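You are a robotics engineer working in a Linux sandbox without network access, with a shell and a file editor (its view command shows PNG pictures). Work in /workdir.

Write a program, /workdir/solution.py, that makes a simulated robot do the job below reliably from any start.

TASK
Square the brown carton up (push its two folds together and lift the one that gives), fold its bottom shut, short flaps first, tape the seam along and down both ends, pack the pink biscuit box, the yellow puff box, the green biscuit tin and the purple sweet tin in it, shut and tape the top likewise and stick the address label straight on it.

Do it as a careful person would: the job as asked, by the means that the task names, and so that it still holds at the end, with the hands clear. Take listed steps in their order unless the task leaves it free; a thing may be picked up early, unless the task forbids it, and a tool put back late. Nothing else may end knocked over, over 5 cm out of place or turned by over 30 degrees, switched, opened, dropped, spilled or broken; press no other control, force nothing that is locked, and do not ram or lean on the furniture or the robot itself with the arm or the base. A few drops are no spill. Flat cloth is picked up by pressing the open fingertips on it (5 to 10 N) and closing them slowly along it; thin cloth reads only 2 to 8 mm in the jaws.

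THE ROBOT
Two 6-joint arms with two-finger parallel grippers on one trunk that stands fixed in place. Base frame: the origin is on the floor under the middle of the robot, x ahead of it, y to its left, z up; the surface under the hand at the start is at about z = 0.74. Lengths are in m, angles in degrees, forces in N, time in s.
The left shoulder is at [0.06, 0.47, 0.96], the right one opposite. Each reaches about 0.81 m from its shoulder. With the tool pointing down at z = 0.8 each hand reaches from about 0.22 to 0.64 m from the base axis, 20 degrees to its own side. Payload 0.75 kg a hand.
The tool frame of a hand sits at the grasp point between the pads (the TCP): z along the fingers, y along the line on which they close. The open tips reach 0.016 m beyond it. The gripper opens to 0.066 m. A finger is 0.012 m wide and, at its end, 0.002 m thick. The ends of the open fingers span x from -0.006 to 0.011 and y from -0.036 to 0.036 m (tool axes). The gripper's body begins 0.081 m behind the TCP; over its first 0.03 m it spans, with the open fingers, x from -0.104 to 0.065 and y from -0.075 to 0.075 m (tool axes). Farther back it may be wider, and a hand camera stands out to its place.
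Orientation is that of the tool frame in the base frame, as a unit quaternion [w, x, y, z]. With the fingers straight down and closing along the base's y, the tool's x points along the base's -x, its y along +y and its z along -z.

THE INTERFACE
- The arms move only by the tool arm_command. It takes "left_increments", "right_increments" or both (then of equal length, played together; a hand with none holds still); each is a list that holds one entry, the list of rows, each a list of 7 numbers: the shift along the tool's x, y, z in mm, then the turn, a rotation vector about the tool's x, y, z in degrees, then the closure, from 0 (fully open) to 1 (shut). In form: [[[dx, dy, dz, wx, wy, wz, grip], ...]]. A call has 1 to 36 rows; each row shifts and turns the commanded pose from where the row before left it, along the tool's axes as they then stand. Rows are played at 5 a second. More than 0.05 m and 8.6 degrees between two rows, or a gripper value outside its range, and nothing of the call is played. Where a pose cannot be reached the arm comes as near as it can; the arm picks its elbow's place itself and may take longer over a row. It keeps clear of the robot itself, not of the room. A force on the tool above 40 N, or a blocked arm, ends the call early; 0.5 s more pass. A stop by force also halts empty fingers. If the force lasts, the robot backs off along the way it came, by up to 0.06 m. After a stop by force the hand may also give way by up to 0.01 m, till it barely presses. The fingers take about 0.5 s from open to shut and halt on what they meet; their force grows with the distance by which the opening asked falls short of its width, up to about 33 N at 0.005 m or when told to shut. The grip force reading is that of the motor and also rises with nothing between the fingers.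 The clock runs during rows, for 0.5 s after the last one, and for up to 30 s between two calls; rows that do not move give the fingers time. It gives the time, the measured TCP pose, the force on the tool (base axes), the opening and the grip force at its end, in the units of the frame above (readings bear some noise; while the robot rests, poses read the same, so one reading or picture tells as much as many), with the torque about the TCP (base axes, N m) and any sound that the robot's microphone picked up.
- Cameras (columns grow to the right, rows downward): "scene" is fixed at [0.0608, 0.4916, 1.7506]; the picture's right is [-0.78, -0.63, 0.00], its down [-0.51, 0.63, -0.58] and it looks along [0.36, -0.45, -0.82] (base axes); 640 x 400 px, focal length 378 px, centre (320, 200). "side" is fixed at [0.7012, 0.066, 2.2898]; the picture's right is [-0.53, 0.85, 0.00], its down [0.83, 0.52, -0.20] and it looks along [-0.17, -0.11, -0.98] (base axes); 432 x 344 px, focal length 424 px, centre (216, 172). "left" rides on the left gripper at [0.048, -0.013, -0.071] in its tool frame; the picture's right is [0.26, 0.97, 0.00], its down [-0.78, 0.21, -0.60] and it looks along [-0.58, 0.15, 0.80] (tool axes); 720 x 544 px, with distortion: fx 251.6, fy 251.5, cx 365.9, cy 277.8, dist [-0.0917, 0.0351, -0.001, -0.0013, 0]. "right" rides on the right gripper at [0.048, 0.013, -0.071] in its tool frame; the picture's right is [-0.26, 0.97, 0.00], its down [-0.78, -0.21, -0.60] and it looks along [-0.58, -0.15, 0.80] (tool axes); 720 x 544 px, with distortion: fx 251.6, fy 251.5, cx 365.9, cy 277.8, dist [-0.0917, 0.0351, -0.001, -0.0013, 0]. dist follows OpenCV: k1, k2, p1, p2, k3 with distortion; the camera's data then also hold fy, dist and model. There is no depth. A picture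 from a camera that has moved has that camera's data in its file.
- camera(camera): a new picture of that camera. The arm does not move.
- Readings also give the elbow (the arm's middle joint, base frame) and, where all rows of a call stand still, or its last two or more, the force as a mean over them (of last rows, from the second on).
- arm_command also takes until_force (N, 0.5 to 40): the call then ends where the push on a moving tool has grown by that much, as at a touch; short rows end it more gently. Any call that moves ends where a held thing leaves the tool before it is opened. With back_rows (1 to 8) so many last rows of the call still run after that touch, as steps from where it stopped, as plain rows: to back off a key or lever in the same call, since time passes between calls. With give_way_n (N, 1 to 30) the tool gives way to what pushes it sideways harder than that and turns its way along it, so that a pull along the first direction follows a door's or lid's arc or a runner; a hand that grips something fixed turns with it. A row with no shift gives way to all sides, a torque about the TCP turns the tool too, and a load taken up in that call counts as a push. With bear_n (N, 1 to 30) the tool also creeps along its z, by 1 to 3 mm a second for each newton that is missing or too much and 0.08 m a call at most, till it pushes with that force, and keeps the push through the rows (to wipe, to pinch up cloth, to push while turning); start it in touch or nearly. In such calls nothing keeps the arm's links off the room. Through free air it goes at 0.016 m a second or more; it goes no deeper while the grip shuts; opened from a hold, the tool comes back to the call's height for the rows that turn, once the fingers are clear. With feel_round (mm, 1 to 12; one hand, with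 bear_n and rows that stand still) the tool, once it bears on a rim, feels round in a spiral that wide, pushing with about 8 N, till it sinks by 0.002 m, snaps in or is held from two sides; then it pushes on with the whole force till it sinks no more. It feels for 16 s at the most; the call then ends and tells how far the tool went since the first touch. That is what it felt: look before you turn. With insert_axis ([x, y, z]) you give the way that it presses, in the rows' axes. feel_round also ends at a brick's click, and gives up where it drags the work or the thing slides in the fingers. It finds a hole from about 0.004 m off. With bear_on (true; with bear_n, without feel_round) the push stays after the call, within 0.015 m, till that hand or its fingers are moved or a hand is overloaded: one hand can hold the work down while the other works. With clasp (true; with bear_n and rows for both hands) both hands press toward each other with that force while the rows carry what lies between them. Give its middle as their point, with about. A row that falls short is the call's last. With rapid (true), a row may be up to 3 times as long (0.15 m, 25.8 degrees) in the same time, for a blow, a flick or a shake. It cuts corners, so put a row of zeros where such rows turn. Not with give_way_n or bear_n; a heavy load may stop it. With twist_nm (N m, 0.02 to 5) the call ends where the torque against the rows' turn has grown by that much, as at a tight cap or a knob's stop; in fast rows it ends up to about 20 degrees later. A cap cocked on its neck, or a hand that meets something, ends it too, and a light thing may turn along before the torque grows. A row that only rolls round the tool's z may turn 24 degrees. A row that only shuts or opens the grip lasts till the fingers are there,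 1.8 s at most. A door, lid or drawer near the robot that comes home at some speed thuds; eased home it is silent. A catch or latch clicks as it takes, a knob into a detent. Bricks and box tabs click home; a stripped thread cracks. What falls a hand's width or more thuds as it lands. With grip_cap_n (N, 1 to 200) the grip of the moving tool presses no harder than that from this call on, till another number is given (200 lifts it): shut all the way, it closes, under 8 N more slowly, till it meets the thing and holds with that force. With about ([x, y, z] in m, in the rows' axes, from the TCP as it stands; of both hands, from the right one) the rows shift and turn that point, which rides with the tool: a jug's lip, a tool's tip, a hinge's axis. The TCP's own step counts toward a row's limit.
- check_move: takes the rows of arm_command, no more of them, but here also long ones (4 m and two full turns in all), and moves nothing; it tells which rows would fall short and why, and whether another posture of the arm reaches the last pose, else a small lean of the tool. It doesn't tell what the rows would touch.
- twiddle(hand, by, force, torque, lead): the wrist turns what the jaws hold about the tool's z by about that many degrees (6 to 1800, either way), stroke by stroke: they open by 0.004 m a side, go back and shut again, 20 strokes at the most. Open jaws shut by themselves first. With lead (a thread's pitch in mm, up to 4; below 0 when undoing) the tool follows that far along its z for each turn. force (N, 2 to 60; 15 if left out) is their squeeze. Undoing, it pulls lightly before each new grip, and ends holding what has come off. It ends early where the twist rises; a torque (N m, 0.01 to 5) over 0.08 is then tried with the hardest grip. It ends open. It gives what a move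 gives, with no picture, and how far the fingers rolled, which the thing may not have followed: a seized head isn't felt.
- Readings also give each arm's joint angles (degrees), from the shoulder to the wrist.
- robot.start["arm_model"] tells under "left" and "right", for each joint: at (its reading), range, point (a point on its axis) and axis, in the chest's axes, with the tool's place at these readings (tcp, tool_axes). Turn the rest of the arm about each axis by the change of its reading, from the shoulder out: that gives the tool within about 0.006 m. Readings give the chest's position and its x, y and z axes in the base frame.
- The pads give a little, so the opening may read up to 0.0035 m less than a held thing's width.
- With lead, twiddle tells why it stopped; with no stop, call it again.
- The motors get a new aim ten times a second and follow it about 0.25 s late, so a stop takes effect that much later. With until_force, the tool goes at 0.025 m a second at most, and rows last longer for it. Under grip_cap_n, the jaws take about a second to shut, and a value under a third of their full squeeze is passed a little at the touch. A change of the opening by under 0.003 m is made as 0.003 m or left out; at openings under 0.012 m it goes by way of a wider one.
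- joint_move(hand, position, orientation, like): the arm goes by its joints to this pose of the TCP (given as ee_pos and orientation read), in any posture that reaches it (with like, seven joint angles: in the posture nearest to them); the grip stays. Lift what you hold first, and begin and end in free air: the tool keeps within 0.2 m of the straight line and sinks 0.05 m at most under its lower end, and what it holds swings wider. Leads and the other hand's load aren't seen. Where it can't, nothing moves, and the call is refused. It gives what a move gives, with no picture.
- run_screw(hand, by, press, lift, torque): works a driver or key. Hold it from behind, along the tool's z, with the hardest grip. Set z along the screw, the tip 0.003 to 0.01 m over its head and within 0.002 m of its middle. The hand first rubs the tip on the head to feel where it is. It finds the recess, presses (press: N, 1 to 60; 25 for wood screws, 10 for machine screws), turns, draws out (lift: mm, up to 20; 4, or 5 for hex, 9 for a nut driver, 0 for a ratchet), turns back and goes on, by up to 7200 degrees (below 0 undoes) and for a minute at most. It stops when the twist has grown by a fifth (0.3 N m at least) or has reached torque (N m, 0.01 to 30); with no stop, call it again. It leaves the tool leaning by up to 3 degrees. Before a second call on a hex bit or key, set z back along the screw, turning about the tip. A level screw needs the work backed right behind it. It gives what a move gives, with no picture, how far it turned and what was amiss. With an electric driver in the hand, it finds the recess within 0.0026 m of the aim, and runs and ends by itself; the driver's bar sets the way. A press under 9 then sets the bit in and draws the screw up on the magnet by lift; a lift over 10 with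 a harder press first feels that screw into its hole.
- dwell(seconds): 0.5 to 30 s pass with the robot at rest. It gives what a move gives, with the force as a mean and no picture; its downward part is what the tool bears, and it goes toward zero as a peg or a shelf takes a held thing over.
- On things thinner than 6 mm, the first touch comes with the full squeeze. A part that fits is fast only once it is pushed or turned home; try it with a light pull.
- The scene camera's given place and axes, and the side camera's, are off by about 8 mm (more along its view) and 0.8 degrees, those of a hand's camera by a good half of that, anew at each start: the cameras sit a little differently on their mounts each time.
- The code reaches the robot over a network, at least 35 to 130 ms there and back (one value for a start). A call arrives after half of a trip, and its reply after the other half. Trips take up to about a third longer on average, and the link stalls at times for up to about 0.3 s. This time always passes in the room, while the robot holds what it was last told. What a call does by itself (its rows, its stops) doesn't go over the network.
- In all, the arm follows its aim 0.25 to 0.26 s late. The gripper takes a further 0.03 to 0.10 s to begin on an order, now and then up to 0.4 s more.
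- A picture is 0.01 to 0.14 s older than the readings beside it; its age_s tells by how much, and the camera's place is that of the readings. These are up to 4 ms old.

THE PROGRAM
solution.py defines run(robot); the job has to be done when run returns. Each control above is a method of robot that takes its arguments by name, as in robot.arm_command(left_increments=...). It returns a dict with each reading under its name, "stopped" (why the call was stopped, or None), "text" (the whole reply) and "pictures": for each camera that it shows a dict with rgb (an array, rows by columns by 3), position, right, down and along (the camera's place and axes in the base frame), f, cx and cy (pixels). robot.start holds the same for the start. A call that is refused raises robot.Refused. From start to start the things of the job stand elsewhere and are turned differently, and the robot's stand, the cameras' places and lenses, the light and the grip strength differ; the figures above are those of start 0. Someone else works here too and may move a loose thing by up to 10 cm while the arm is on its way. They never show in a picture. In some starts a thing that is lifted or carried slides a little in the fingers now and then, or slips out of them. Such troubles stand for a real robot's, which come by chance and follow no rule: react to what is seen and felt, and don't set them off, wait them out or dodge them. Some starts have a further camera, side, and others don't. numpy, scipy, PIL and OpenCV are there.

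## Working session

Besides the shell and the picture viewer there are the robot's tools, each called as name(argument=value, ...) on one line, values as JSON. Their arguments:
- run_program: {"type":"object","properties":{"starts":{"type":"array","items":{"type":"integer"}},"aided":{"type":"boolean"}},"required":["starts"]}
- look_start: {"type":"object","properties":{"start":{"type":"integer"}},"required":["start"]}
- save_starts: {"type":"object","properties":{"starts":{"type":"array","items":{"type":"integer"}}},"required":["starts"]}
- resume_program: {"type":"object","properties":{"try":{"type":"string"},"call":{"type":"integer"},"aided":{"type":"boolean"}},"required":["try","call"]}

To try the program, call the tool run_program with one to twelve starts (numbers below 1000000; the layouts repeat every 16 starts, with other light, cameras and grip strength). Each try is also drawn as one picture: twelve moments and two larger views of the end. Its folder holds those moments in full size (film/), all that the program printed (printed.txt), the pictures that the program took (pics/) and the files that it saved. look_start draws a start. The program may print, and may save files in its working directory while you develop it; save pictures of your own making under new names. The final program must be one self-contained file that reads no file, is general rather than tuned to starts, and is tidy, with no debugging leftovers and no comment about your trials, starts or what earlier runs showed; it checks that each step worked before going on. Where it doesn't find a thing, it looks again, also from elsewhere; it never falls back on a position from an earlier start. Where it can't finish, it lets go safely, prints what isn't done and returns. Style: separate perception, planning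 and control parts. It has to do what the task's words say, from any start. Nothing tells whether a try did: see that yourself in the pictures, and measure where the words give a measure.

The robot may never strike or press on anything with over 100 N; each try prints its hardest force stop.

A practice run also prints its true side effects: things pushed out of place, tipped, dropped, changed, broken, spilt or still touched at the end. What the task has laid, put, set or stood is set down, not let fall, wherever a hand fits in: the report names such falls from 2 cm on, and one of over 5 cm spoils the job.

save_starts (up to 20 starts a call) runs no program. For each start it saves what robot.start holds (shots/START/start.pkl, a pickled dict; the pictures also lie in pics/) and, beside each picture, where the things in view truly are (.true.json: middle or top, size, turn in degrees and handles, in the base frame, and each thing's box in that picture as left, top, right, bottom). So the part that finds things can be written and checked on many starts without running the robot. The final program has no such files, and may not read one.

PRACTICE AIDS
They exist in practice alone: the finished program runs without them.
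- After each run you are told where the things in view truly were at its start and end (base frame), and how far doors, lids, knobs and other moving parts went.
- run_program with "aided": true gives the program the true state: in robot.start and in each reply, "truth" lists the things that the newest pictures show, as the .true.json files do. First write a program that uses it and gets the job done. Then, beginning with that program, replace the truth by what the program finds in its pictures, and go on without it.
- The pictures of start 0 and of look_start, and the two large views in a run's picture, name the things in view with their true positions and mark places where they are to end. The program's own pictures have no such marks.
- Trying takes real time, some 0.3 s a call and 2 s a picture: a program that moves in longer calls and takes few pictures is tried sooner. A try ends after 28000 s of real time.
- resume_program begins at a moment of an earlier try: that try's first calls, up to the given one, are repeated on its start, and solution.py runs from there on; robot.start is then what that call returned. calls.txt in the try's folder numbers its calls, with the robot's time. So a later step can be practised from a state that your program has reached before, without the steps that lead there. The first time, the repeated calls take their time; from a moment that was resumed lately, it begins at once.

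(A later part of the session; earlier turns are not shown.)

```bash
cd /workdir/dev; sed -n 1,290p d_job.py
```

```text
# ======================================================================
# The job
# ======================================================================

CALIBRATION_POSTURES = {
    "left": [(51, 18, 100, 58, 60, 28), (56, 36, 79, 50, 43, 38), (50, 44, 59, 43, 90, 53),
             (54, 30, 77, 10, 99, -20), (58, 45, 48, -39, 99, -61), (47, 34, 71, -32, 67, -86),
             (45, 27, 87, -29, 30, -117), (53, 50, 51, -9, 34, -160), (67, 29, 94, -55, 67, -29),
             (40, 46, 55, -164, -39, 21), (50, 44, 59, -137, -90, -127), (57, 52, 49, 138, -58, 46),
             (53, 40, 74, 144, -23, 55), (61, 31, 78, 129, -70, 90), (51, 42, 55, 154, -95, 117),
             (41, 48, 60, 42, 33, 164)],
    "right": [(38, 14, 107, 40, 76, -4), (44, 46, 63, 35, 104, 2), (66, 25, 94, -41, 88, -25),
              (52, 49, 51, -38, 92, -84), (64, 48, 58, -45, 48, -155), (36, 35, 74, -14, 35, -150),
              (43, 18, 102, -59, 30, -84), (51, 34, 82, -124, -47, -102), (57, 40, 60, -153, -90, -110),
              (37, 35, 76, -164, -24, 6), (66, 31, 85, 159, -21, -6), (50, 43, 55, 148, -49, 30),
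              (42, 39, 65, 161, -93, 102), (62, 20, 101, 124, -66, 119), (55, 28, 97, 65, 35, 36),
              (54, 38, 75, 11, 29, 164)]}
SURVEY = ((0.43, 0.37, 0, 5), (0.5, 0.33, -40, 25), (0.34, 0.38, -60, 15), (0.45, 0.52, 20, 5), (0.6, 0.4, 0, 25))
SQUEEZES = ((0.02, 15), (0.017, 17), (0.023, 17))       # opening of the right fingers, force
TAPING_PLACE = flat_pose(0.42, -0.025, 42)
BOTH_OPEN = dict.fromkeys(SIDE, OPEN)
BOTH_POINTED = dict.fromkeys(SIDE, closure(0.002))


def require(condition, otherwise):
    if not condition:
        raise Trouble(otherwise)


def is_near(A, B, distance, degrees=180):
    D = inv(A) @ B
    return np.linalg.norm(D[:2, 3]) < distance and abs(heading(D[:3, 0])) <= degrees


def both(pose_of):
    return {hand: pose_of(hand) for hand in SIDE}


class Job:
    """The steps of the job. Each looks first, and raises Trouble unless it sees or feels that it has worked."""

    def __init__(self, robot):
        self.body = Body(robot)
        self.left, self.right = self.body.arms.values()
        self.carton = None
        self.things = {}
        self.squeezes = cycle(SQUEEZES)

    def steps(self):
        def shutting(side):
            return [(f"fold the short flaps of the {side}", self.fold_short_flaps),
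                    (f"fold the long flaps of the {side}", self.fold_long_flaps), (f"tape the {side}", self.tape_seam)]

        return [("find the carton", self.calibrate), ("find the other things", self.survey),
                ("square the carton up", self.square_up), ("stand it bottom up", self.stand_up), *shutting("bottom"),
                ("set the carton straight", self.set_straight), ("turn it over", self.turn_over),
                ("open its flaps wide", self.spread_flaps),
                *((f"pack the {name}", partial(self.pack, name)) for name in BOXES + TINS),
                *shutting("top"), ("stick the label on", self.stick_label), ("take the hands away", self.park)]

    # ---- looking

    def calibrate(self):
        body, views = self.body, []
        for hand in SIDE:
            body.place(hand, forward(hand, PARK))
        for hand, postures in CALIBRATION_POSTURES.items():
            for posture in postures:
                body.swing(**{hand: [np.array(posture, float)]})
                views += body.views(hand)
            body.swing(**{hand: [PARK]})
        carton = calibrate(views)
        require(carton, "the flat carton is not seen, or it was moved meanwhile")
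        for arm in body.arms.values():
            arm.aim, arm.synced = arm.joints, False
        self.expect(carton)

    def survey(self):
        for hand, names in (("left", BOXES + TINS), ("right", (GUN, LABEL))):
            for x, y, azimuth, tilt in SURVEY:
                missing = [name for name in names if name not in self.things]
                if missing:
                    view = self.look(hand, (x, y * SIDE[hand], TABLE + 0.04), azimuth * SIDE[hand], tilt, 0.33)
                    found = {name: find_thing(view, name) for name in missing}
                    self.things.update({name: place for name, place in found.items() if place is not None})
        missing = [name for name in (*BOXES, *TINS, GUN, LABEL) if name not in self.things]
        require(not missing, "not seen: " + ", ".join(missing))
        self.body.obstacles["leaflet"] = Obstacle(self.things[LABEL], [(0.11, -0.4, -0.1), (0.4, 0.25, 0.2)])

    def look(self, hand, target, azimuth, tilt, distance):
        self.body.travel({hand: OPEN}, **{hand: [viewpoint(hand, np.array(target), azimuth, tilt, distance)]})
        return self.body.views(hand)[0]

    def see_thing(self, name):
        hand = "left" if name in BOXES + TINS else "right"
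        for azimuth, tilt, distance in ((0, 5, 0.25), (40, 15, 0.33), (-40, 15, 0.33)):
            place = find_thing(self.look(hand, self.things[name][:3, 3], azimuth, tilt, distance), name, self.things[name])
            if place is not None:
                self.things[name] = place
                return place
        raise Trouble(f"the {name} is not seen")

    def expect(self, carton):
        frame = flat_pose(carton.x, carton.y, carton.yaw)
        self.body.obstacles["carton"] = Obstacle(frame, at(inv(frame), np.vstack(carton.solids())))
        self.carton = carton
        return carton

    def see_carton(self, *others, spread=(3, 8, 8, 8, 8), hands=tuple(SIDE)):
        """Measure the carton, which is as expected or like one of the others."""
        target = self.carton.middle[:3, 3]
        for azimuth, tilt, distance in ((50, 30, 0.33), (25, 20, 0.38), (80, 35, 0.38)):
            self.body.travel(dict.fromkeys(hands, OPEN),
                             **{hand: [viewpoint(hand, target, -SIDE[hand] * azimuth, tilt, distance)] for hand in hands})
            carton = find_carton(self.body.views(*hands), [self.carton, *others], np.array(spread, float))
            if carton:
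                return self.expect(carton)
        raise Trouble("the carton is not seen as it should be")

    def push_both(self, frame, left, right):
        self.body.press(left=frame[:3, :3] @ left, right=frame[:3, :3] @ right)

    # ---- squaring up

    def square_up(self):
        hands = [shifted(at_low_fold(), 0.016 * Y), shifted(in_rising_fold(2), -0.016 * Y)]
        place = roomiest([flat_pose(0.45, y, 0) for y in (0.03, 0.02, 0.04, 0.01, 0.05, 0.06)], hands, self.things)
        for _ in range(7):
            others = [Carton.lying_on(self.carton.base, shear) for shear in (FLAT, 65, 35)]
            carton = self.see_carton(*others, spread=(15, 0, 0, 0, 0))
            if abs(carton.shear) < 18:
                return
            if carton.shear < 79:
                self.raise_walls()
            elif is_near(carton.base, place, 0.014, 4):
                self.pop_open(*next(self.squeezes))
            else:
                self.drag_flat(place)
        raise Trouble("the carton does not stay open")

    def drag_flat(self, place):
        body, base = self.body, self.carton.base

        def tips(hand, frame, up):
            return within_reach(hand, raised(frame @ on_flat_carton(hand), up))

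        way = [blend(base, place, t) for t in (0.25, 0.5, 0.75, 1)]
        body.approach(0.12, BOTH_OPEN, **both(lambda h: [tips(h, base, 0.1), tips(h, base, 0.008), tips(h, place, 0)]))
        sunk = body.feel_down(*SIDE)
        body.press(left=-6 * Z, right=-6 * Z)
        body.move(0.06, **both(lambda h: [tips(h, frame, 0.008 - sunk[h]) for frame in way]))
        lag = np.mean([(arm.goal - arm.pose)[:3, 3] for arm in body.arms.values()], axis=0) * (1, 1, 0)
        body.move(0.03, **both(lambda h: shifted(body.arms[h].goal, lag)))
        body.press(left=0, right=0)
        body.move(0.04, **both(lambda h: tips(h, place, 0.012)))
        body.move(0.15, **both(lambda h: tips(h, place, 0.1)))
        self.expect(Carton.lying_on(place, FLAT))

    def bend(self, base, level, right_pose, angles, push, tilt=None):
        """Lead the right fold up through some angles, while the left hand, leaning by tilt, backs the low one."""
        self.push_both(base, (0, -push[0], -1.5), (0, push[0], -push[1]))
        right = [within_reach("right", raised(base @ right_pose(a), level["right"])) for a in np.linspace(*angles, 6)[1:]]
        left = {"left": raised(base @ at_low_fold(tilt, 0.003 * (tilt > 30)), level["left"])} if tilt else {}
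        self.body.move(0.05, right=right, **left)

    def reach_folds(self, base, right, opening, feeling):
        """Come down beside both folds. Returns how much higher than expected the feeling hands find the table."""
        self.body.approach(0.12, {"left": OPEN, "right": closure(opening)},
                           left=[base @ shifted(at_low_fold(), (0, 0.016, up)) for up in (0.11, 0.007)],
                           right=[base @ shifted(right, (0, -0.016, up)) for up in (0.11, 0.007)])
        sunk = self.body.feel_down(*feeling)
        require(min(sunk.values()) > 0, "the fingers have come down on something")
        return both(lambda h: 0.007 - sunk.get(h, sunk["left"]))

    def spread_of_hands(self):
        """How much farther apart the hands are than they would be on the folds of a carton that follows them."""
        return ((self.left.pose - self.left.goal) - (self.right.pose - self.right.goal))[1, 3]

    def pop_open(self, opening, force):
        """Push the folds together and lift the right one, till the creases keep the walls a little apart."""
        body, base = self.body, self.carton.base @ pose(-0.02 * X)
        aside, fold = flat_pose(0.43, min(base[1, 3], -0.04), 0), partial(in_rising_fold, opening=opening)
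        level = self.reach_folds(base, fold(2), opening, SIDE)
        self.push_both(base, (0, -5, -2), (0, 5, -1.5))
        body.move(0.02, left=raised(base @ at_low_fold(), level["left"]), right=raised(base @ fold(2), level["right"]))
        self.bend(base, level, fold, (2, 11), (5, 0), 25)
        require(self.spread_of_hands() > -0.011, "the folds are not between the fingers")
        for angles, push in (((11, 11), (9, 0.5)), ((11, 11), (12, 1)), ((11, 12), (force, 1)), ((12, 20), (force, 2)),
                             ((20, 24), (11, 2)), ((24, 45), (7, 2))):
            self.bend(base, level, fold, angles, push, 25)
        gave = abs(self.spread_of_hands()) < 0.014
        way = ((aside, (45, 50), (6, 3), 28), (aside, (50, 55), (6, 3), 53), (aside, (55, 85), (5, 5), 53),
               (aside, (85, 55), (3, 2), 53), (aside, (55, 50), (3, 1), 28), (base, (50, 50), (3, 1), 25),
               (base, (50, 22), (0, 0), 25)) if gave else ((base, (45, 3), (3, 0), 25),)
        for frame, angles, push, tilt in way:
            self.bend(frame, level, fold, angles, push, tilt)
        body.press(left=0, right=0)
        body.move(0.08, **both(lambda h: [shifted(body.arms[h].goal, (0, 0.015 * SIDE[h], up)) for up in (0.004, 0.1)]))
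        self.expect(Carton.lying_on(self.carton.base, 68 if gave else FLAT))

    def raise_walls(self):
        """Bend the walls well past square, so that they spring back to about square."""
        body, base, angle = self.body, self.carton.base, 90 - self.carton.shear
        aside, half_up = flat_pose(0.45, min(base[1, 3], -0.04), 0), max(angle, 50)
        level = self.reach_folds(base, round_rising_fold(angle, 0.008), 0.055, ["left"])
        body.move(0.025, left=raised(base @ at_low_fold(), level["left"]),
                  right=raised(base @ round_rising_fold(angle, 0.008), level["right"]))
        for frame, angles, push, tilt in (
                (base, (angle, angle), (4, 1), 25), (base, (angle, half_up), (7, 3), 25),
                (aside, (half_up, half_up), (7, 3), 28), (aside, (half_up, half_up), (7, 3), 53),
                (aside, (half_up, 72), (7, 5), 53), (aside, (72, 90), (5, 8), 53)):
            self.bend(frame, level, round_rising_fold, angles, push, tilt)
        body.press(left=0, right=(0, 4, -12))
        body.move(0.05, left=shifted(self.left.goal, (0, 0.012, 0.015)), right=self.right.goal)
        body.move(0.15, left=[shifted(self.left.goal, d) for d in ((0, 0.01, 0.07), (0, 0.13, 0.13))])
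        for angles, push in (((90, 107), (3, 9)), ((107, 121), (1, 6)), ((121, 136), (0, 4)), ((136, 97), (0, 3))):
            self.bend(aside, level, round_rising_fold, angles, push)
        body.press(left=0, right=0)
        body.move(0.05, right=[shifted(self.right.goal, (0, -back, up)) for back, up in ((0.01, 0.012), (0.06, 0.016))])
        body.move(0.15, right=shifted(self.right.goal, (0, -0.02, 0.07)))
        self.expect(Carton.lying_on(aside, 9))

    def stand_up(self):
        """Take the carton by its short bottom flaps and stand it on the open top ones."""
        body, carton = self.body, self.carton
        if carton.stance != "lying":
            carton = self.see_carton(Carton.lying_on(flat_pose(0.45, -0.02, 0), 9), spread=(8, 0, 0, 0, 0))
        if carton.stance == "lying":
            standing = Carton.standing("bottom up", flat_pose(0.37, -0.015, 0), (0, 0, 0, 0))
            way = [blend(carton.middle, standing.middle, a / 90) for a in range(0, 91, 10)]
            for frame, a in zip(way, range(0, 91, 10)):
                frame[2, 3] = TABLE + 0.012 + (HALF_HEIGHT + FLAP) * sind(a) + (HALF_WIDTH + CARD) * cosd(a)
            pinch = both(lambda h: carton.rim @ pinching_short_flap(h, carton.shear))
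            carry = both(lambda h: [frame @ pose(HALF_HEIGHT * Z) @ pinching_short_flap(h, 2) for frame in way + [standing.middle]])
            back = pose(-0.075 * Z)
            body.approach(0.12, BOTH_OPEN, **both(lambda h: [shifted(pinch[h] @ back, (0, 0.03 * SIDE[h], 0.09)), pinch[h] @ back, *carry[h]]))
            body.move(0.08, **pinch)
            body.hold(4, left=SHUT, right=SHUT)
            require(all(0.0012 < arm.width < 0.006 for arm in body.arms.values()), "the flaps are not in the fingers")
            self.expect(standing)
            body.move(0.1, **carry)
            body.hold(3, left=closure(0.03), right=closure(0.03))
            body.move(0.1, **both(lambda h: pose(carry[h][-1][:3, 3] + (-0.01, 0, 0.085), tool(0, -10))))
            self.see_carton()

    # ---- shutting

    def fold_short_flaps(self):
        """Fold the short flaps in, crease them against their walls, and by that grip set the carton aslant."""
        body, rim = self.body, self.see_carton().rim

        def pushing(hand, angle, radius=0.047, off=CARD):
            return within_reach(hand, rim @ over_short_wall(hand, *on_flap(angle, radius, off)))

        body.approach(0.1, BOTH_OPEN, **both(lambda h: [pushing(h, 0, 0.11, 0.035), pushing(h, 0, 0.055, 0.02), pushing(h, 80)]))
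        for start, inward, down in ((0, 3, 0), (40, 1, 2)):
            self.push_both(rim, (0, -inward, -down), (0, inward, -down))
            body.move(0.05, **both(lambda h: [pushing(h, start + step) for step in range(0, 41, 10)]))
        body.press(left=-3 * Z, right=-3 * Z)
        body.move(0.05, **both(lambda h: [rim @ over_short_wall(h, 0.045, -0.01), rim @ over_short_wall(h, 0.04, -0.03)]))
        body.press(left=0, right=0)
        shutting = [closure(opening) for opening in (0.05, 0.036, 0.024, 0.016, 0.011, 0.011)]
        body.hold(6, cap=200, left=shutting, right=shutting)

        aslant = self.expect(Carton.standing(self.carton.stance, TAPING_PLACE, (*self.carton.flaps[:2], 95, 95))).rim
        lift = 0.012 if self.carton.stance == "bottom up" else 0.002
        way = [raised(blend(rim, aslant, t), lift) for t in np.linspace(0, 1, 6)] + [aslant]
        body.move(0.07, **both(lambda h: [frame @ over_short_wall(h, 0.04, -0.03) for frame in way]))
        body.hold(4, left=OPEN, right=OPEN)
        body.move(0.1, **both(lambda h: [within_reach(h, aslant @ over_short_wall(h, *place), 0.585)
                                         for place in ((0.05, 0.01), (0.03, 0.11))]))
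        near, far = self.carton.flaps[:2]
        carton = self.see_carton(*(self.carton.with_flaps(near, far, *short) for short in ((10, 95), (95, 10))))
        require(min(carton.flaps[2:]) > 60, "a short flap stands open")

    def fold_long_flaps(self):
        body, rim = self.body, self.carton.rim
        off = 0.022 + FLAP * sind(max(0, -min(self.carton.flaps[:2])))
        body.approach(0.1, BOTH_POINTED, **both(lambda h: [
            within_reach(h, rim @ on_long_flap(h, *place)) for place in ((0, 0.105, off), (0, 0.048, off), (0,), (95,))]))
        for start, end, inward, down in ((0, 0, 4, 0), (0, 40, 6, 2), (40, 70, 3, 6), (70, 95, 0, 9)):
            self.push_both(rim, (-inward, 0, -down), (inward, 0, -down))
            body.move(0.05, **both(lambda h: [rim @ on_long_flap(h, a) for a in np.linspace(start, end, 5)]))
        body.press(left=0, right=0)
        body.move(0.1, **both(lambda h: [rim @ on_long_flap(h, 60), rim @ on_long_flap(h, 30),
                                         rim @ shifted(on_long_flap(h, 25), (0, 0.05 * SIDE[h], 0.06))]))
        self.expect(self.carton.with_flaps(45, 45, 95, 95))
        carton = self.see_carton(*(self.carton.with_flaps(*long, 95, 95) for long in ((0, 45), (45, 0))), spread=(3, 12, 12, 0, 0))
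```

```bash
cd /workdir/dev; sed -n 291,561p d_job.py; cat dv.py; cat lg sm
```

```text
        require(min(carton.flaps[:2]) > 18, "a long flap stands open")

    def tape_seam(self):
        body, shut = self.body, (90, 90, 95, 95)
        rim = self.see_carton(self.carton.with_flaps(45, 45, 95, 95), spread=(3, 12, 12, 0, 0)).rim
        body.approach(0.1, {"left": OPEN}, left=[rim @ astride_seam(up) for up in (0.09, 0.03, 0)])
        body.press(left=-12 * Z)
        body.move(0.05, left=rim @ astride_seam(0))
        require((self.left.pose - self.left.goal)[2, 3] < 0.014, "the long flaps do not go down")
        self.expect(self.carton.with_flaps(*shut))
        rim = self.see_carton(spread=(2, 0, 0, 0, 0), hands=["right"]).rim
        self.take_gun()
        self.run_tape(rim)
        self.put_gun_back()
        require(self.seam_is_taped(), "the tape does not cover the seam and both ends")

    def take_gun(self):
        body, right = self.body, self.right
        for _ in range(3):
            gun = self.see_thing(GUN)
            grasp, above = gun_grasp(gun, right.offsets)
            raising = gun_raising(shifted(gun, -0.05 * X))
            body.approach(0.1, {"right": closure(0.05)},
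                          right=[above, blend(above, grasp, 0.45), grasp, *raising, raised(raising[-1], 0.15)])
            seen = find_thing(body.views("right")[0], GUN, gun)
            if seen is not None and is_near(seen, gun, 0.014, 5):
                break
            body.move(0.1, right=above)
        else:
            raise Trouble("the tape gun is not seen under the fingers")
        body.move(0.06, right=gun_grasp(blend(gun, seen, 0.5), right.offsets)[0])
        body.hold(5, cap=200, right=SHUT)
        require(0.019 < right.width < 0.026, "the handle of the tape gun is not in the fingers")
        right.held = GUN_OUTLINE
        body.move(0.05, right=raising[0])
        right.load = (0.25, np.zeros(3))
        body.move(0.1, right=raising[1:])
        right.load = GUN_LOAD
        body.move(0.12, right=raised(raising[-1], 0.15))
        require(0.02 < right.width < 0.0227, "the tape gun does not sit straight in the fingers")

    def put_gun_back(self):
        body, right = self.body, self.right
        aside = np.clip(self.things[GUN][1, 3] + 0.375, 0, 0.02)
        gun = self.things[GUN] = shifted(self.things[GUN], (-0.005, -aside, 0))
        grasp, above = gun_grasp(gun, right.offsets)
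        lowering = gun_raising(shifted(gun, -0.045 * X))[::-1]
        body.approach(0.15, right=[raised(lowering[0], 0.17), raised(lowering[0], 0.01), *lowering, grasp])
        right.load = (0.25, np.zeros(3))
        body.move(0.1, right=lowering)
        body.move(0.05, right=grasp)
        right.held, right.load = NOTHING, NO_LOAD
        body.hold(6, right=[SHUT, SHUT, closure(0.05)])
        body.move(0.1, right=[grasp @ pose(-0.05 * Z), above])

    def run_tape(self, rim):
        """Roll the tape up the right end, along the seam and down the left end, and cut it by tipping the gun."""
        body, right = self.body, self.right
        wall, top, sink = END_WALL + ROLLER_RADIUS, 0.0015 + ROLLER_RADIUS, 0.0

        def roll(speed, along, up, *way):
            body.press(right=rim[:3, :3] @ (0, along, up))
            body.move(speed, right=[rim @ with_roller(*place) for place in way])

        def along_seam(y, pitch, down=9):
            roll(0.04, 3, -down, (y, top + sink, pitch))
            return np.clip(at(inv(rim) @ right.pose, right.push_point)[2] - top, -0.012, 0.01)

        right.push_point = at(inv(GUN_GRASP), ROLLER[:3, 3])
        body.approach(0.12, right=[rim @ with_roller(*place) for place in (
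            (-0.15, 0.06, -45), (-0.14, -0.032, -72), (-wall, 0, -65), (-0.05, top, -25), (0.06, top, -20), (wall, -0.03, 22))])
        body.press(left=-18 * Z)
        body.hold(2, left=OPEN)
        roll(0.04, 0, 0, (-wall - 0.008, -0.032, -72))
        roll(0.02, 7, 1, (-wall, -0.032, -72))
        roll(0.03, 7, 3, (-wall, -0.002, -65))
        roll(0.03, 3.5, 3, (-wall + 0.003, 0.010, -55), (-END_WALL - 0.002, top + 0.004, -45))
        roll(0.03, 2, -3, (-END_WALL + 0.008, top, -35))
        sink = along_seam(-0.095, -30)
        sink = along_seam(-0.05, -25)
        body.press(left=0)
        body.move(0.08, {"left": closure(0.002)}, left=[rim @ astride_seam(0.025), rim @ beside_seam(0.03), rim @ beside_seam(0.008)])
        body.press(left=-15 * Z)
        body.move(0.04, left=rim @ beside_seam(0))
        for place in ((0.01, -25), (0.06, -20), (0.09, 0, 8), (0.108, 22, 7)):
            sink = along_seam(*place)
        roll(0.03, 2, -3, (wall + 0.01, top / 2 + sink, 22))
        roll(0.03, 0, 0, (wall + 0.006, sink / 2 - 0.003, 22))
        roll(0.03, -7, 0, (wall, sink / 2 - 0.003, 22))
        roll(0.03, -7, -1, (wall, sink / 2 - 0.028, 22))
        roll(0.02, -7, 0, (wall, sink / 2 - 0.028, 0))
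        roll(0.04, 0, 0, (wall + 0.03, -0.028, 0))
        body.press(left=0)
        body.move(0.1, left=rim @ beside_seam(0.05))
        body.move(0.1, right=[rim @ with_roller(wall + 0.05, 0.03, -20), rim @ with_roller(0, 0.15, -20)])
        right.push_point = FINGERTIP

    def seam_is_taped(self):
        rim = self.carton.rim
        faces = {"top": (rim @ pose(0.0015 * Z), 0.104),
                 **both(lambda h: (rim @ pose((0, SIDE[h] * END_WALL, -0.016), rot_x(90)), 0.006))}
        seen = {name: [] for name in faces}
        for turn, tilt in ((0, 30), (25, 15)):
            for hand, s in SIDE.items():
                view = self.look(hand, at(rim, (0, 0.08 * s, 0)), self.carton.yaw - s * (90 - turn) - 20 * (s < 0), tilt, 0.24)
                for name in ("top", hand):
                    seen[name].append(tape_cover(view, *faces[name]))
            if all(np.mean(np.fmax.reduce(covers) == 1) > 0.85 for covers in seen.values()):
                return True
        return False

    # ---- turning over

    def set_straight(self):
        """Drag the carton between the fingertips till its ends face the arms."""
        body = self.body
        places = [flat_pose(x, y, 0) for x in (0.38, 0.4) for y in (-0.02, -0.01, -0.03, 0, -0.04)]
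        place = roomiest(places, [on_end_wall(hand, 0.083, 10, 90, 0, 0.01) for hand in SIDE], self.things)
        for _ in range(3):
            middle = self.see_carton(spread=(2, 0, 0, 0, 0)).middle
            if is_near(middle, place, 0.015, 5):
                return

            def tips(hand, frame, off=0.0, up=0.0):
                return within_reach(hand, frame @ on_end_wall(hand, up, 40, 90, -0.7 * heading(frame[:3, 0]), off), 0.583)

            body.approach(0.1, BOTH_POINTED, **both(lambda h: [tips(h, middle, 0.025, 0.1), tips(h, middle, 0.02)]))
            body.move(0.04, **both(lambda h: tips(h, middle)))
            straight = self.expect(Carton.standing("bottom up", place, self.carton.flaps)).middle
            for frame in (blend(middle, straight, t) for t in np.linspace(0, 1, 5)):
                self.push_both(frame, -6 * Y, 6 * Y)
                body.move(0.08, **both(lambda h: tips(h, frame)))
            body.press(left=0, right=0)
            body.move(0.08, **both(lambda h: [tips(h, straight, 0.015), tips(h, straight, 0.025, 0.1)]))
        raise Trouble("the carton does not follow the fingers")

    def turn_over(self):
        """Hold the carton by its ends between the fingertips, and roll it over."""
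        body = self.body
        if self.carton.stance == "bottom up":
            place = flat_pose(self.carton.x, self.carton.y, self.carton.yaw)

            def tips(*way):
                return both(lambda h: [place @ on_end_wall(h, up, rise, roll, 0, off) for up, rise, roll, off in way])

            rolling = [(0.19, 3, roll, 0) for roll in range(90, 271, 30)]
            body.approach(0.1, BOTH_POINTED, **tips((0.2, 25, 90, 0.02), (0.095, 12, 90, 0.011), *rolling, (0.083, 9, 270, 0)))
            body.move(0.04, **tips((0.095, 10, 90, 0)))
            self.push_both(place, -7 * Y, 7 * Y)
            body.hold(2, **BOTH_POINTED)
            body.move(0.09, **tips(*rolling, (0.095, 9, 270, 0)))
            body.move(0.03, **tips((0.083, 10, 270, 0)))
            self.expect(Carton.standing("upright", place, (0, 0, 0, 0)))
            body.press(left=0, right=0)
            body.move(0.04, **tips((0.083, 10, 270, 0.008), (0.11, 10, 270, 0.016)))
            body.move(0.15, **tips((0.22, 5, 270, 0.04)))
        self.see_carton()

    def spread_flaps(self):
        """Bend the long flaps outward, so that a hand fits between them."""
        body, rim = self.body, self.carton.rim
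        body.approach(0.1, BOTH_POINTED, **both(lambda h: [
            rim @ raised(inside_long_flap(h, -20), 0.06), rim @ inside_long_flap(h, -15), rim @ inside_long_flap(h, 80)]))
        for start, end, outward, down in ((-15, 20, 1, 0), (20, 50, 1, 1), (50, 80, 0, 2)):
            self.push_both(rim, (-outward, 0, -down), (outward, 0, -down))
            body.move(0.05, **both(lambda h: [rim @ inside_long_flap(h, a) for a in np.linspace(start, end, 4)]))
        body.press(left=0, right=0)
        body.move(0.1, **both(lambda h: [rim @ inside_long_flap(h, 50), rim @ inside_long_flap(h, 20),
                                         rim @ shifted(inside_long_flap(h, 20), (0, 0.05 * SIDE[h], 0.1))]))
        self.expect(self.carton.with_flaps(-30, -30, 0, 0))
        carton = self.see_carton(self.carton.with_flaps(0, 0, 0, 0), spread=(3, 15, 15, 8, 8))
        require(max(carton.flaps[:2]) < -10, "a long flap is still in the way")

    # ---- packing and labelling

    def pack(self, name):
        body, left = self.body, self.left
        body.travel(right=PARK)
        hold, size = gripping_goods(name), (BOX_SIZE if name in BOXES else TIN_SIZE)

        def grasp_of(place):
            turn = wrap(heading(place[:3, 0]) + 70, 180) - 70 if name in BOXES else 0
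            return flat_pose(*place[:2, 3], turn, place[2, 3]) @ hold

        grasp = grasp_of(self.see_thing(name))
        for _ in range(3):
            body.approach(0.15, {"left": OPEN}, left=[within_reach("left", raised(grasp, 0.13)), raised(grasp, 0.05), grasp])
            seen = find_thing(body.views("left")[0], name, self.things[name])
            if seen is None:
                break
            grasp, before, self.things[name] = grasp_of(seen), grasp, seen
            if is_near(grasp, before, 0.015, 10):
                break
            body.move(0.15, left=within_reach("left", raised(before, 0.13)))
        body.move(0.06, left=[raised(grasp, 0.03), grasp])
        body.hold(6, cap=9, left=SHUT)
        require(abs(left.width - size[1] + 0.001) < 0.004, f"the {name} is not in the fingers")
        left.held = block(inv(hold), size, (0, 0, -size[2] / 2))
        body.move(0.15, left=within_reach("left", raised(grasp, 0.12)))

        rim, place = self.carton.rim, place_in_carton(name)
        way = [within_reach("left", rim @ shifted(place, (-inward * place[0, 3], 0, up)) @ hold, 0.585)
               for inward, up in ((1, 0.08 - place[2, 3] + size[2] + 0.02), (0.6, 0.1), (0.1, 0.02), (0, 0))]
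        body.approach(0.1, left=way)
        require(left.width > size[1] - 0.006, f"the {name} has slipped out")
        body.move(0.08, left=way[2])
        body.move(0.04, left=way[3])
        require(left.width > size[1] - 0.006, f"the {name} has slipped out")
        left.held = NOTHING
        body.hold(3, left=closure(size[1] + 0.007))
        body.move(0.1, left=way[2::-1])

    def stick_label(self):
        body, right = self.body, self.right
        rim = self.see_carton(spread=(2, 0, 0, 0, 0)).rim
        label = self.see_thing(LABEL)
        body.approach(0.08, {"right": closure(0.026)}, right=[
            label @ pinching_label(*place) for place in ((-0.09, 0.07), (-0.075, 0), (-0.045, 0), (-0.035, 0.15, 80))])
        body.move(0.04, right=label @ pinching_label(-0.045, 0))
        body.hold(4, cap=200, right=SHUT)
        body.move(0.03, right=[label @ pinching_label(-0.043, 0.02), label @ pinching_label(-0.038, 0.05)])
        body.move(0.05, right=[label @ pinching_label(-0.038, 0.1, 65), label @ pinching_label(-0.038, 0.15, 80)])

        laying = [rim @ laying_label(*place) for place in ((-0.04, 0.15), (-0.024, 0.075), (-0.024, 0.06), (-0.036, 0.035), (-0.042, 0.008))]
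        body.approach(0.08, right=laying)
        body.move(0.04, right=laying[2:])
        body.approach(0.08, {"left": closure(0.04)}, left=[rim @ on_label(0.06, 0.07), rim @ on_label(0.045, 0.012)])
        self.dab(rim, 0.045, 0.01)
        body.move(0.03, right=[rim @ laying_label(-0.042, 0.011)] * 3, grips={"right": closure(0.012)})
        body.hold(3, right=closure(0.012))
        body.move(0.03, right=rim @ laying_label(-0.085, 0.016))
        body.move(0.1, right=rim @ touch((-0.08, -0.13, 0.08), tool(90, 45, 90), FINGERTIP))
        self.dab(rim, -0.02, -0.042)
        body.press(left=0)
        body.move(0.1, left=rim @ on_label(0, 0.08))
        for azimuth, tilt in ((-50, 15), (-10, 25), (-90, 30)):
            view = self.look("left", at(rim, (-0.03, 0, 0)), azimuth, tilt, 0.24)
            stuck = find_shape(view, white, label_shape, rim[2, 3] + 0.002, 180)
            if stuck is not None and is_near(rim, stuck, 0.06):
                return require(abs(wrap(heading(stuck[:3, 0]) - self.carton.yaw - 90, 180)) < 10, "the label is askew")
        raise Trouble("the label is not seen on the carton")

    def dab(self, rim, *places):
        """Press the label on at some places along it, and stay on the last."""
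        for along in places:
            self.body.press(left=0)
            self.body.move(0.06, left=[raised(self.left.goal, 0.01), rim @ on_label(along, 0.012)])
            self.body.press(left=-7 * Z)
            self.body.move(0.03, left=rim @ on_label(along, 0.001))

    # ---- ending, and getting out of trouble

    def park(self):
        self.body.travel(BOTH_OPEN, left=PARK, right=PARK)

    def let_go(self):
        """Lift the hands off the work, lay the tape gun back if it is held, and park."""
        body = self.body
        body.press(left=0, right=0)
        for hand, arm in body.arms.items():
            arm.push_point = FINGERTIP
            holds_gun = arm.held is GUN_OUTLINE and arm.width > 0.015
            if not holds_gun:
                arm.held, arm.load = NOTHING, NO_LOAD
                body.hold(3, **{hand: closure(arm.width + 0.014)})
            for height in (0.03, 0.05, 0.06):
                with suppress(Trouble):
                    body.move(0.1, **{hand: within_reach(hand, raised(arm.goal, height))})
        if len(self.right.held):
            self.put_gun_back()
        self.park()
import pickle,glob,sys,warnings; warnings.simplefilter("ignore")
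exec(open('/workdir/dev/a_geom.py').read())
for f in sorted(glob.glob('/workdir/dev/b_*.py')): exec(open(f).read())
exec(open('/workdir/dev/c_control.py').read())
for f in sorted(glob.glob('/workdir/dev/d_*.py')): exec(open(f).read())
np.set_printoptions(precision=3,suppress=True,linewidth=200)
def proj(p,T,X):
    c=(np.asarray(X)-T[:3,3])@T[:3,:3]; x=c[...,0]/c[...,2]; y=c[...,1]/c[...,2]
    if 'dist' in p:
        k1,k2,p1,p2,k3=p['dist']; r=x*x+y*y; f=1+k1*r+k2*r*r
        x,y=x*f+2*p1*x*y+p2*(r+2*x*x), y*f+p1*(r+2*y*y)+2*p2*x*y
    u=np.stack([p['f']*x+p['cx'],p.get('fy',p['f'])*y+p['cy']],-1); u[c[...,2]<0.005]=-1e4; return u
def ortho_view(p,T,o,ex,ey,ra,rb,res,grid=0.01,gamma=0.55):
    a=np.arange(ra[0],ra[1],res); b=np.arange(rb[1],rb[0],-res)
    P=np.asarray(o)+a[None,:,None]*np.asarray(ex)+b[:,None,None]*np.asarray(ey); u=proj(p,T,P).astype(np.float32)
    im=cv2.remap(p['rgb'],u[...,0],u[...,1],cv2.INTER_CUBIC); im=(255*(im/255.)**gamma).astype(np.uint8); ov=im.copy()
    for g in np.arange(np.ceil(ra[0]/grid)*grid,ra[1],grid):
        x=int(round((g-ra[0])/res)); cv2.line(ov,(x,0),(x,len(b)),(255,0,0),1); cv2.putText(im,f'{g*1000:.0f}',(x+1,10),0,0.33,(255,255,0),1)
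    for g in np.arange(np.ceil(rb[0]/grid)*grid,rb[1],grid):
        y=int(round((rb[1]-g)/res)); cv2.line(ov,(0,y),(len(a),y),(255,0,0),1); cv2.putText(im,f'{g*1000:.0f}',(1,y-1),0,0.33,(255,255,0),1)
    return cv2.addWeighted(im,0.7,ov,0.3,0)
def show(ims,cols=3,out='/workdir/v/a.png'):
    h=max(i.shape[0] for i in ims);w=max(i.shape[1] for i in ims);cols=min(cols,len(ims)); W=np.zeros((h*-(-len(ims)//cols),w*cols,3),np.uint8)
    for k,i in enumerate(ims): W[k//cols*h:k//cols*h+i.shape[0],k%cols*w:k%cols*w+i.shape[1]]=i
    cv2.imwrite(out,W[:,:,::-1])
def load(pat):
    f=sorted(glob.glob('/workdir/runs/'+pat))[-1]; p,arms,truth=pickle.load(open(f,'rb')); c=f[:-4].split('_')[-1]
    tcp={h:forward(h,a[0]+a[1]) for h,a in arms.items()}
    T=tcp[c]@arms[c][2] if c in arms else pose(p['position'],square_up(np.c_[p['right'],p['down'],p['along']]))
    return p,T,tcp,truth
def mkview(d,arm):
    arm.read=d['read']; v=View(d['picture'],arm); v.d=d; return v
def overlay(v,solids,ev=None,camera=None,scale=0.6):
    p=v.d['picture']; K=np.array([[p['f'],0,p['cx']],[0,p['fy'],p['cy']],[0,0,1]]); im=cv2.undistort(p['rgb'],K,np.array(p['dist']))
    im=(255*(im/255.)**0.75).astype(np.uint8)
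    if solids:
        px,hs=hulls_of(v,solids,camera); m=paint([px[h] for h in hs],im.shape[:2]); cs,_=cv2.findContours(m,cv2.RETR_LIST,cv2.CHAIN_APPROX_NONE); cv2.drawContours(im,cs,-1,(255,0,0),1)
        if ev is not None:
            for t in Outline(v,ev,solids,camera,4).target: cv2.circle(im,tuple(np.int32(t+0.5).tolist()),2,(0,0,255),-1)
    return cv2.resize(im[::-1,::-1],None,fx=scale,fy=scale,interpolation=cv2.INTER_AREA)
def flat_true(t):
    t=t['brown carton']; yaw=t['yaw']+90; c=np.array(t['centre'])-rot_z(yaw)@(0,0.075,0); return Carton('lying',c[0],c[1],yaw,88)
def data(s):
    D=pickle.load(open(f'/workdir/runs/076_start{s}/data.pkl','rb')); arms={h:Arm(h) for h in SIDE}; C=pickle.load(open('/workdir/dev/cals.pkl','rb'))[s]
    for h in arms: arms[h].__dict__.update(C[h])
    return D,arms
import json
def revive(o):
    if isinstance(o, tuple) and o and isinstance(o[0], str) and o[0] == '@':
        c = globals()[o[1]]; x = Arm('left') if c is Arm else c.__new__(c); x.__dict__.update(revive(o[2]))
        if c is Arm and np.ndim(x.blind) == 1: x.blind = np.unpackbits(x.blind).reshape(544, 720) > 0
        return x
    return {k: revive(v) for k, v in o.items()} if isinstance(o, dict) else o
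class Run:
    def __init__(s,pat='[0-9]*'):
        s.d=sorted(glob.glob('/workdir/runs/'+pat+'*/'))[-1]; s.rec,vs=pickle.load(open(s.d+'rec.pkl','rb')); s.vs={v['n']:v for v in vs}
        s.job=revive(pickle.load(open(s.d+'state_end.pkl','rb'))[2]); s.arms=s.job.body.arms
        pics=sorted((f for f in glob.glob(s.d+'pics/*.png') if '/000_' not in f),key=lambda f:int(f.split('/')[-1].split('_')[0]))
        ns=[int(l.split()[0]) for l in open(s.d+'calls.txt') if l.split()[-1]=='camera']; s.pic=dict(zip(ns[::-1],pics[::-1]))
    def view(s,n):
        d=dict(s.vs[n]); f=s.pic[n][:-4]; p=json.load(open(f+'.json')); p['rgb']=cv2.imread(f+'.png')[:,:,::-1].copy(); d['picture']=p
        a=s.arms[d['hand']]; a.read=d['read']; v=View(p,a,d['in_the_way']); v.d=d; return v
    def moves(s,a,b):
        for n,t,w,r,H in s.rec:
            if a<=n<=b: print(n,f'{t:.0f}',w,r[0] or '',*[f"| {h[0]} {x['pose'][:3,3]} e{((x['pose']-x['goal'])[:3,3]*1000).round().astype(int)} P{x['push'].round().astype(int)} w{x['width']}" for h,x in H.items()])
def evim(ev,scale=0.6): return cv2.resize(np.uint8(np.repeat(ev[::-1,::-1,None],3,2)*127+128),None,fx=scale,fy=scale,interpolation=cv2.INTER_AREA)
def taping(pat,k=0):
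    R=Run(pat); L=open(R.d+'log.txt').read().split('\n'); st=[int(l.split('call')[1].split()[0]) for l in L if '> run_tape' in l][k]
    heard={int(l.split()[1]):l.split('heard: ')[1] for l in L if 'heard' in l}
    c=revive(pickle.load(open(R.d+f'state_{st:03d}.pkl','rb'))[2]).carton; out=[]
    for n,t,w,_,H in R.rec:
        if st+3<n<st+24 and w[0]=='run_tape':
            if 'right' in H:
                P,G=(inv(c.rim)@H['right'][k]@inv(GUN_GRASP)@ROLLER for k in ('pose','goal')); out.append(f"{n} {(P[:3,3]*1000).round().astype(int)} e{((P-G)[:3,3]*1000).round().astype(int)} p{-np.degrees(np.arctan2(P[2,0],P[1,0])):.0f} w{H['right']['width']*1000:.1f} {heard.get(n,'')}")
            else: out.append(f"{n} L e{((inv(c.rim)@H['left']['pose']-inv(c.rim)@H['left']['goal'])[:3,3]*1000).round().astype(int)}")
    print(pat,' | '.join(out).replace('[ ','[').replace('  ',' '))
#!/bin/bash
# compact log of newest run (or given pattern)
cd /workdir/runs; d=$(ls -d ${1:-[0-9]}*/|sort|tail -1); echo $d
sed -E 's/ (bbf|btf|fbf|ftf|lbf|ltf|rbf|rtf)[=~]-?[01]\b//g; s/ (bw|rw)[=~][0-9]+//g; s/; the commanded pose is now.*//; s/array//g; s/ +/ /g' $d/log.txt | cut -c1-${W:-230}
#!/bin/bash
# one line per start of a batch: troubles and end
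cd /workdir/runs; p=${1:-$(ls -d [0-9]*/|sort|tail -1|cut -c1-3)}
for d in $(ls -d ${p}_*/|sort -V); do echo "$d $(grep '^==' $d/log.txt|tail -1|cut -c1-30) | $(grep '^end' $d/log.txt|cut -c1-14) pops $(grep -c '> pop_open' $d/log.txt) drags $(grep -c '> drag_flat' $d/log.txt) raises $(grep -c '> raise_walls' $d/log.txt) snaps $(grep -o snap $d/log.txt|wc -l)"
grep -E 'TROUBLE|thud|Traceback|Error|stopped' $d/log.txt | grep -v "row . (.* hand): the held thing left the tool$" | sed -E "s/; the commanded pose is now.*//; s/ +/ /g; s/, \('require', [0-9]+\)//" | cut -c1-${W:-170}; done
```

```bash
cd /workdir/dev; cat x2.py; cat dry2.py; ./sm 091
```

```text
RESUME="/workdir/runs/078_start2/state_110.pkl"
def thin(s,tilt,h):
    op=max(0,h/sind(tilt)-0.004); R=tool(-90*s,tilt,-90*s); k=np.sign(R[:,1]@(0,-s,0)); return touch((0,0,h),R,(0.0025,k*(op/2+0.002),0.017)),op
def EXPERIMENT(j):
    b=j.body; c=j.see_carton(spread=(0,0,0,0,0)); j.drag_flat(flat_pose(0.45,0.03,0)); c=j.see_carton(spread=(0,0,0,0,0)); off=np.array([c.x,c.y])-np.array(TAP.truth['brown carton']['centre'][:2])+(0,0.075); log('off',off); off*=0
    V=[(28,3.3,23,8.7),(28,3.3,23,10),(28,3.3,23,7.5),(28,2,23,8.7),(28,4.5,23,8.7),(32,3.3,26,8.7),(28,3.3,19,8.7)]
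    for tl,hl,tr,hr in V:
        t=TAP.truth['brown carton right wall']; a=TAP.truth['brown carton right wall']['axis']; yaw=heading(-np.array(a)); base=flat_pose(*(np.array(t['centre'][:2])+off),yaw)@pose((0,0.185,0))
        Lp,wl=thin(1,tl,hl/1000); Rp,wr=thin(-1,tr,hr/1000)
        Lp=shifted(Lp,(0,0.11,0)); Rp=shifted(Rp,(0,-0.26,0))
        b.approach(0.12,{'left':closure(wl),'right':closure(wr)},left=[base@shifted(Lp,(0,0.012,u)) for u in (0.09,0.006)],right=[base@shifted(Rp,(0,-0.012,u)) for u in (0.09,0.006)])
        b.feel_down(*SIDE); L0,R0=j.left.pose,j.right.pose; z0=R0[2,3]; lv=[round((P[2,3]-(base@Q)[2,3])*1000,1) for P,Q in ((L0,Lp),(R0,Rp))]
        L0=pose((*(base@Lp)[:2,3],L0[2,3]),(base@Lp)[:3,:3]); R0=pose((*(base@Rp)[:2,3],z0),(base@Rp)[:3,:3])
        j.push_both(base,(0,-5,-2),(0,5,-1.5)); b.move(0.02,left=L0,right=R0); b.hold(2,left=j.left.grip,right=j.right.grip); h=j.right.pose[2,3]-z0
        gap=lambda: round(((j.left.pose-j.left.goal)-(j.right.pose-j.right.goal))[1,3]*1000)
        out=[gap()]
        j.push_both(base,(0,-5,-2),(0,5,0)); b.move(0.03,left=L0,right=raised(R0,0.022)); out.append(gap()); TAP.camera(camera='right'); out.append(TAP.truth['brown carton right wall']['now'])
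        for f in (7,9,11,13,16)*int(out[1]>-9):
            j.push_both(base,(0,-f,-2),(0,f,-0.08*f)); b.hold(4,left=j.left.grip,right=j.right.grip); TAP.camera(camera='right')
            t=TAP.truth['brown carton right wall']; out.append((f,t['now'],t['centre'][2],TAP.last['right_wrist_force'][1],gap()))
            if t['now']>4 or gap()<-12: break
        log((tl,hl,tr,hr),'w',j.left.width,j.right.width,'lv',lv,'h',round(h*1000,1),out,(j.right.pose[:3,3]-t['centre']).round(3))
        j.push_both(base,(0,-2,-1),(0,2,0)); b.move(0.04,left=L0,right=R0); b.press(left=0,right=0)
        b.move(0.08,**both(lambda h:[shifted(b.arms[h].goal,(0,0.012*SIDE[h],u)) for u in (0.002,0.09)])); TAP.camera(camera='right')
"""kinematic dry run of the whole job over layouts, with clearances"""
exec(open('/workdir/dev/dv.py').read())
import json,time,traceback
GUNY={0:-0.42,2:-0.368,4:-0.42,5:-0.352,7:-0.394,9:-0.37,11:-0.47}
def layout(s):
    T={}
    for c in ('scene','side','left','right'):
        try: j=json.load(open(f'/workdir/shots/{s}/pics/000_{c}.true.json'))
        except: continue
        for t in (j if isinstance(j,list) else j.get('things',j.get('truth'))): T[t['name']]=t
    W={n:flat_pose(*T[n]['centre'][:2],T[n]['yaw']*(n in BOXES),T[n]['foot_top_z'][1]) for n in BOXES+TINS}
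    t=T[LABEL]; W[LABEL]=flat_pose(*t['centre'][:2],t['yaw']+90,0.815)
    W[GUN]=flat_pose(0.36 if s in(5,7,8,9,11) else 0.41 if s in(0,12,13) else 0.46,GUNY.get(s,-0.35 if s%2 else -0.47),9,0.769)
    return W,flat_true(T)
def one(s,verbose):
    W,flat=layout(s); start=pickle.load(open(f'/workdir/shots/{s}/start.pkl','rb')); g=globals()
    class Fake:
        Refused=Exception
        def __init__(x): x.start=start
    job=Job(Fake()); b=job.body; rows=[0,0]; worst={}; cur=['']
    obs={n:Obstacle(W[n],np.vstack((box_shape if n in BOXES else tin_shape)(np.eye(4)))) for n in BOXES+TINS}
    class Drum:
        def distance(x,p):
            l=at(inv(W[GUN]),p)-(0.0367,0.009,0); be=np.stack([np.hypot(l[...,0],l[...,1])-0.055,np.abs(l[...,2])-0.029],-1); return np.min(np.linalg.norm(np.maximum(be,0),axis=-1)+np.minimum(be.max(-1),0),axis=-1)
    obs.update(roll=Drum(),handle=Obstacle(W[GUN],gun_shape(np.eye(4))[0]),nose=Obstacle(W[GUN],[(0.09,-0.065,-0.029),(0.152,-0.03,0.029)]),feeder=Obstacle(W[LABEL],[(-0.033,-0.06,-0.075),(0.085,0.06,0)]),label=Obstacle(W[LABEL],label_shape(np.eye(4))[0]),leaflet=Obstacle(W[LABEL],[(0.11,-0.3,-0.075),(0.3,0.21,0.19)]))
    def rec(k,v,lim):
        if v<lim: k=(cur[0],)+k; worst[k]=min(worst.get(k,1e9),v)
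    def send(steps,options):
        fn=[f.name for f in traceback.extract_stack() if hasattr(Job,f.name) and f.name not in ("__init__","bend","reach_folds")]; cur[0]=fn[-1]
        for h,part in steps.items():
            a=b.arms[h]; q=np.array([a.aim]+[p[0] for p in part]); rec((h[0],'jump'),-np.abs(np.diff(q,axis=0)).max(),-22); rec((h[0],'room'),min(room_in_joints(x) for x in q),5)
            O=a.outline; O[[1,2,14,15],1]-=np.sign(O[[1,2,14,15],1])*0.033*min(part[-1][3],0.67); P=np.array([at(forward(h,x),O) for x in q]); wr=np.array([arm_frames(h,x)[0][2] for x in q]); rec((h[0],'trunk'),1000*np.maximum(wr[:,0]-0.19,wr[:,2]-0.92).min(),0)
            rec((h[0],'table'),1000*(P[:,[i for i in range(P.shape[1]) if i%13>1 and i<26],2].min()-TABLE),8)
            for n,o in obs.items():
                if (n in('roll','handle','nose') and (len(b.arms['right'].held) or 'gun' in cur[0])) or (n in BOXES+TINS and n in gone) or (n=='label' and cur[0]=='stick_label'): continue
                rec((h[0],n[:6]),1000*o.distance(P).min(),8)
                if verbose and o.distance(P).min()<0.008: k=np.unravel_index(o.distance(P[:,:,None]).argmin(),P.shape[:2]); print(cur[0],n,rows[1],k[1],P[k],O[k[1]])
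            a.aim,a.lean,a.command,a.grip=part[-1]; a.read=a.aim-a.offsets
            a.width=(1-a.grip)*0.066 if a.grip<1 else {'stand_up':0.0025,'take_gun':0.0218}.get(cur[0],0.053)
        rows[0]+=len(part)+2.5; rows[1]+=1; return None,len(part)
    def place(h,T):
        a=b.arms[h]; a.aim=inverse(h,T,a.joints); a.command=a.command_for(a.aim,0); a.read=a.aim-a.offsets; a.synced=True
    b.send=send; b.place=place; b.views=lambda *h:[None]*len(h); b.feel_down=lambda *h:dict.fromkeys(h,0.007); gone=set()
    g.update(calibrate=lambda v:flat,find_carton=lambda v,gs,sp:gs[0],find_thing=lambda v,n,**k:W[n],tape_cover=lambda *a:np.ones(5),find_shape=lambda *a:job.carton.rim@flat_pose(0,0,90,0))
    out=[]
    for what,step in job.steps():
        if what.startswith('pack'): gone.add(what[9:])
        t0=time.time(); r0=rows[0]
        try: step()
        except Trouble as e: print(s,'FAIL',what,e,[(f.name,f.lineno) for f in traceback.extract_tb(e.__traceback__)][1:]); break
        out.append(f'{what[:14]} {(rows[0]-r0)*0.2:.0f}s/{time.time()-t0:.1f}')
    if verbose: print(*out,sep='; '); print('total',rows[0]*0.2,rows[1])
    return worst
ALL={}
for s in [int(a) for a in sys.argv[1:]] or range(16):
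    for k,v in one(s,len(sys.argv)==2).items(): ALL.setdefault(k,{})[s]=round(v)
for k,v in ALL.items(): print(*k,dict(sorted(v.items(),key=lambda x:x[1])[:5]),len(v))
091_start0/ == 6 tape the bottom | end 373 610.7  pops 1 drags 1 raises 1 snaps 2
 ! 202 299.3 stopped in row 6 (left hand): the held thing left the tool
 ! 203 301.1 stopped in row 4 (left hand): the held thing left the tool
 ! 204 302.5 stopped in row 2 (right hand): the held thing left the tool
 TROUBLE 290 the tape does not cover the seam and both ends [('tape_seam', 1507)]
 TROUBLE 364 the tape does not cover the seam and both ends [('tape_seam', 1507)]
091_start1/ == 18 take the hands away | end 592 948.4  pops 2 drags 2 raises 2 snaps 3
 ! 149 206.4 stopped in row 5 (left hand): the force on the tool passed its limit at 40 N (the readings are from after the stop)
 TROUBLE 149 stopped in row 5 (left hand): the force on the tool passed its limit at 40 N (the readings are from after the stop)
 ! 276 391.2 stopped in row 4 (left hand): the held thing left the tool
 ! 277 392.5 stopped in row 2 (right hand): the held thing left the tool
 ! 477 744.6 stopped in row 4 (left hand): the held thing left the tool
 ! 478 746.0 stopped in row 2 (left hand): the held thing left the tool
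091_start3/ == 3 stand it bottom up | end 199 286.7  pops 1 drags 1 raises 1 snaps 0
 TROUBLE 181 the right hand cannot work from [ 0.31 -0.216 0.949] [('stand_up', 1440), ('approach', 1180), ('travel', 1169), ('posture_for', 678)]
 TROUBLE 190 the right hand cannot work from [ 0.31 -0.216 0.949] [('stand_up', 1440), ('approach', 1180), ('travel', 1169), ('posture_for', 678)]
091_start4/ == 6 tape the bottom | end 391 602.0  pops 2 drags 2 raises 1 snaps 1
 ! 157 217.6 stopped in row 10 (left hand): the force on the tool passed its limit at 40 N (the readings are from after the stop)
 TROUBLE 157 stopped in row 10 (left hand): the force on the tool passed its limit at 40 N (the readings are from after the stop)
 ! 260 368.4 stopped in row 6 (right hand): the held thing left the tool
 TROUBLE 346 the tape does not cover the seam and both ends [('tape_seam', 1507)]
 TROUBLE 377 the right hand cannot work from [ 0.558 -0.062 1.144] [('run_tape', 1562), ('approach', 1180), ('travel', 1169), ('posture_for', 678)]
091_start5/ == 3 stand it bottom up | end 198 282.8  pops 1 drags 1 raises 1 snaps 0
 TROUBLE 180 the right hand cannot work from [ 0.313 -0.219 0.949] [('stand_up', 1440), ('approach', 1180), ('travel', 1169), ('posture_for', 678)]
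 TROUBLE 189 the right hand cannot work from [ 0.313 -0.219 0.949] [('stand_up', 1440), ('approach', 1180), ('travel', 1169), ('posture_for', 678)]
091_start9/ == 13 pack the purple sweet ti | end 414 650.2  pops 1 drags 1 raises 1 snaps 1
 ! 201 294.2 stopped in row 6 (left hand): the held thing left the tool
 ! 385 616.4 heard: thud | stopped in row 13 (left hand): the held thing left the tool
 TROUBLE 385 stopped in row 13 (left hand): the held thing left the tool
 TROUBLE 405 the purple sweet tin is not seen [('pack', 1677), ('see_thing', 1305)]
```

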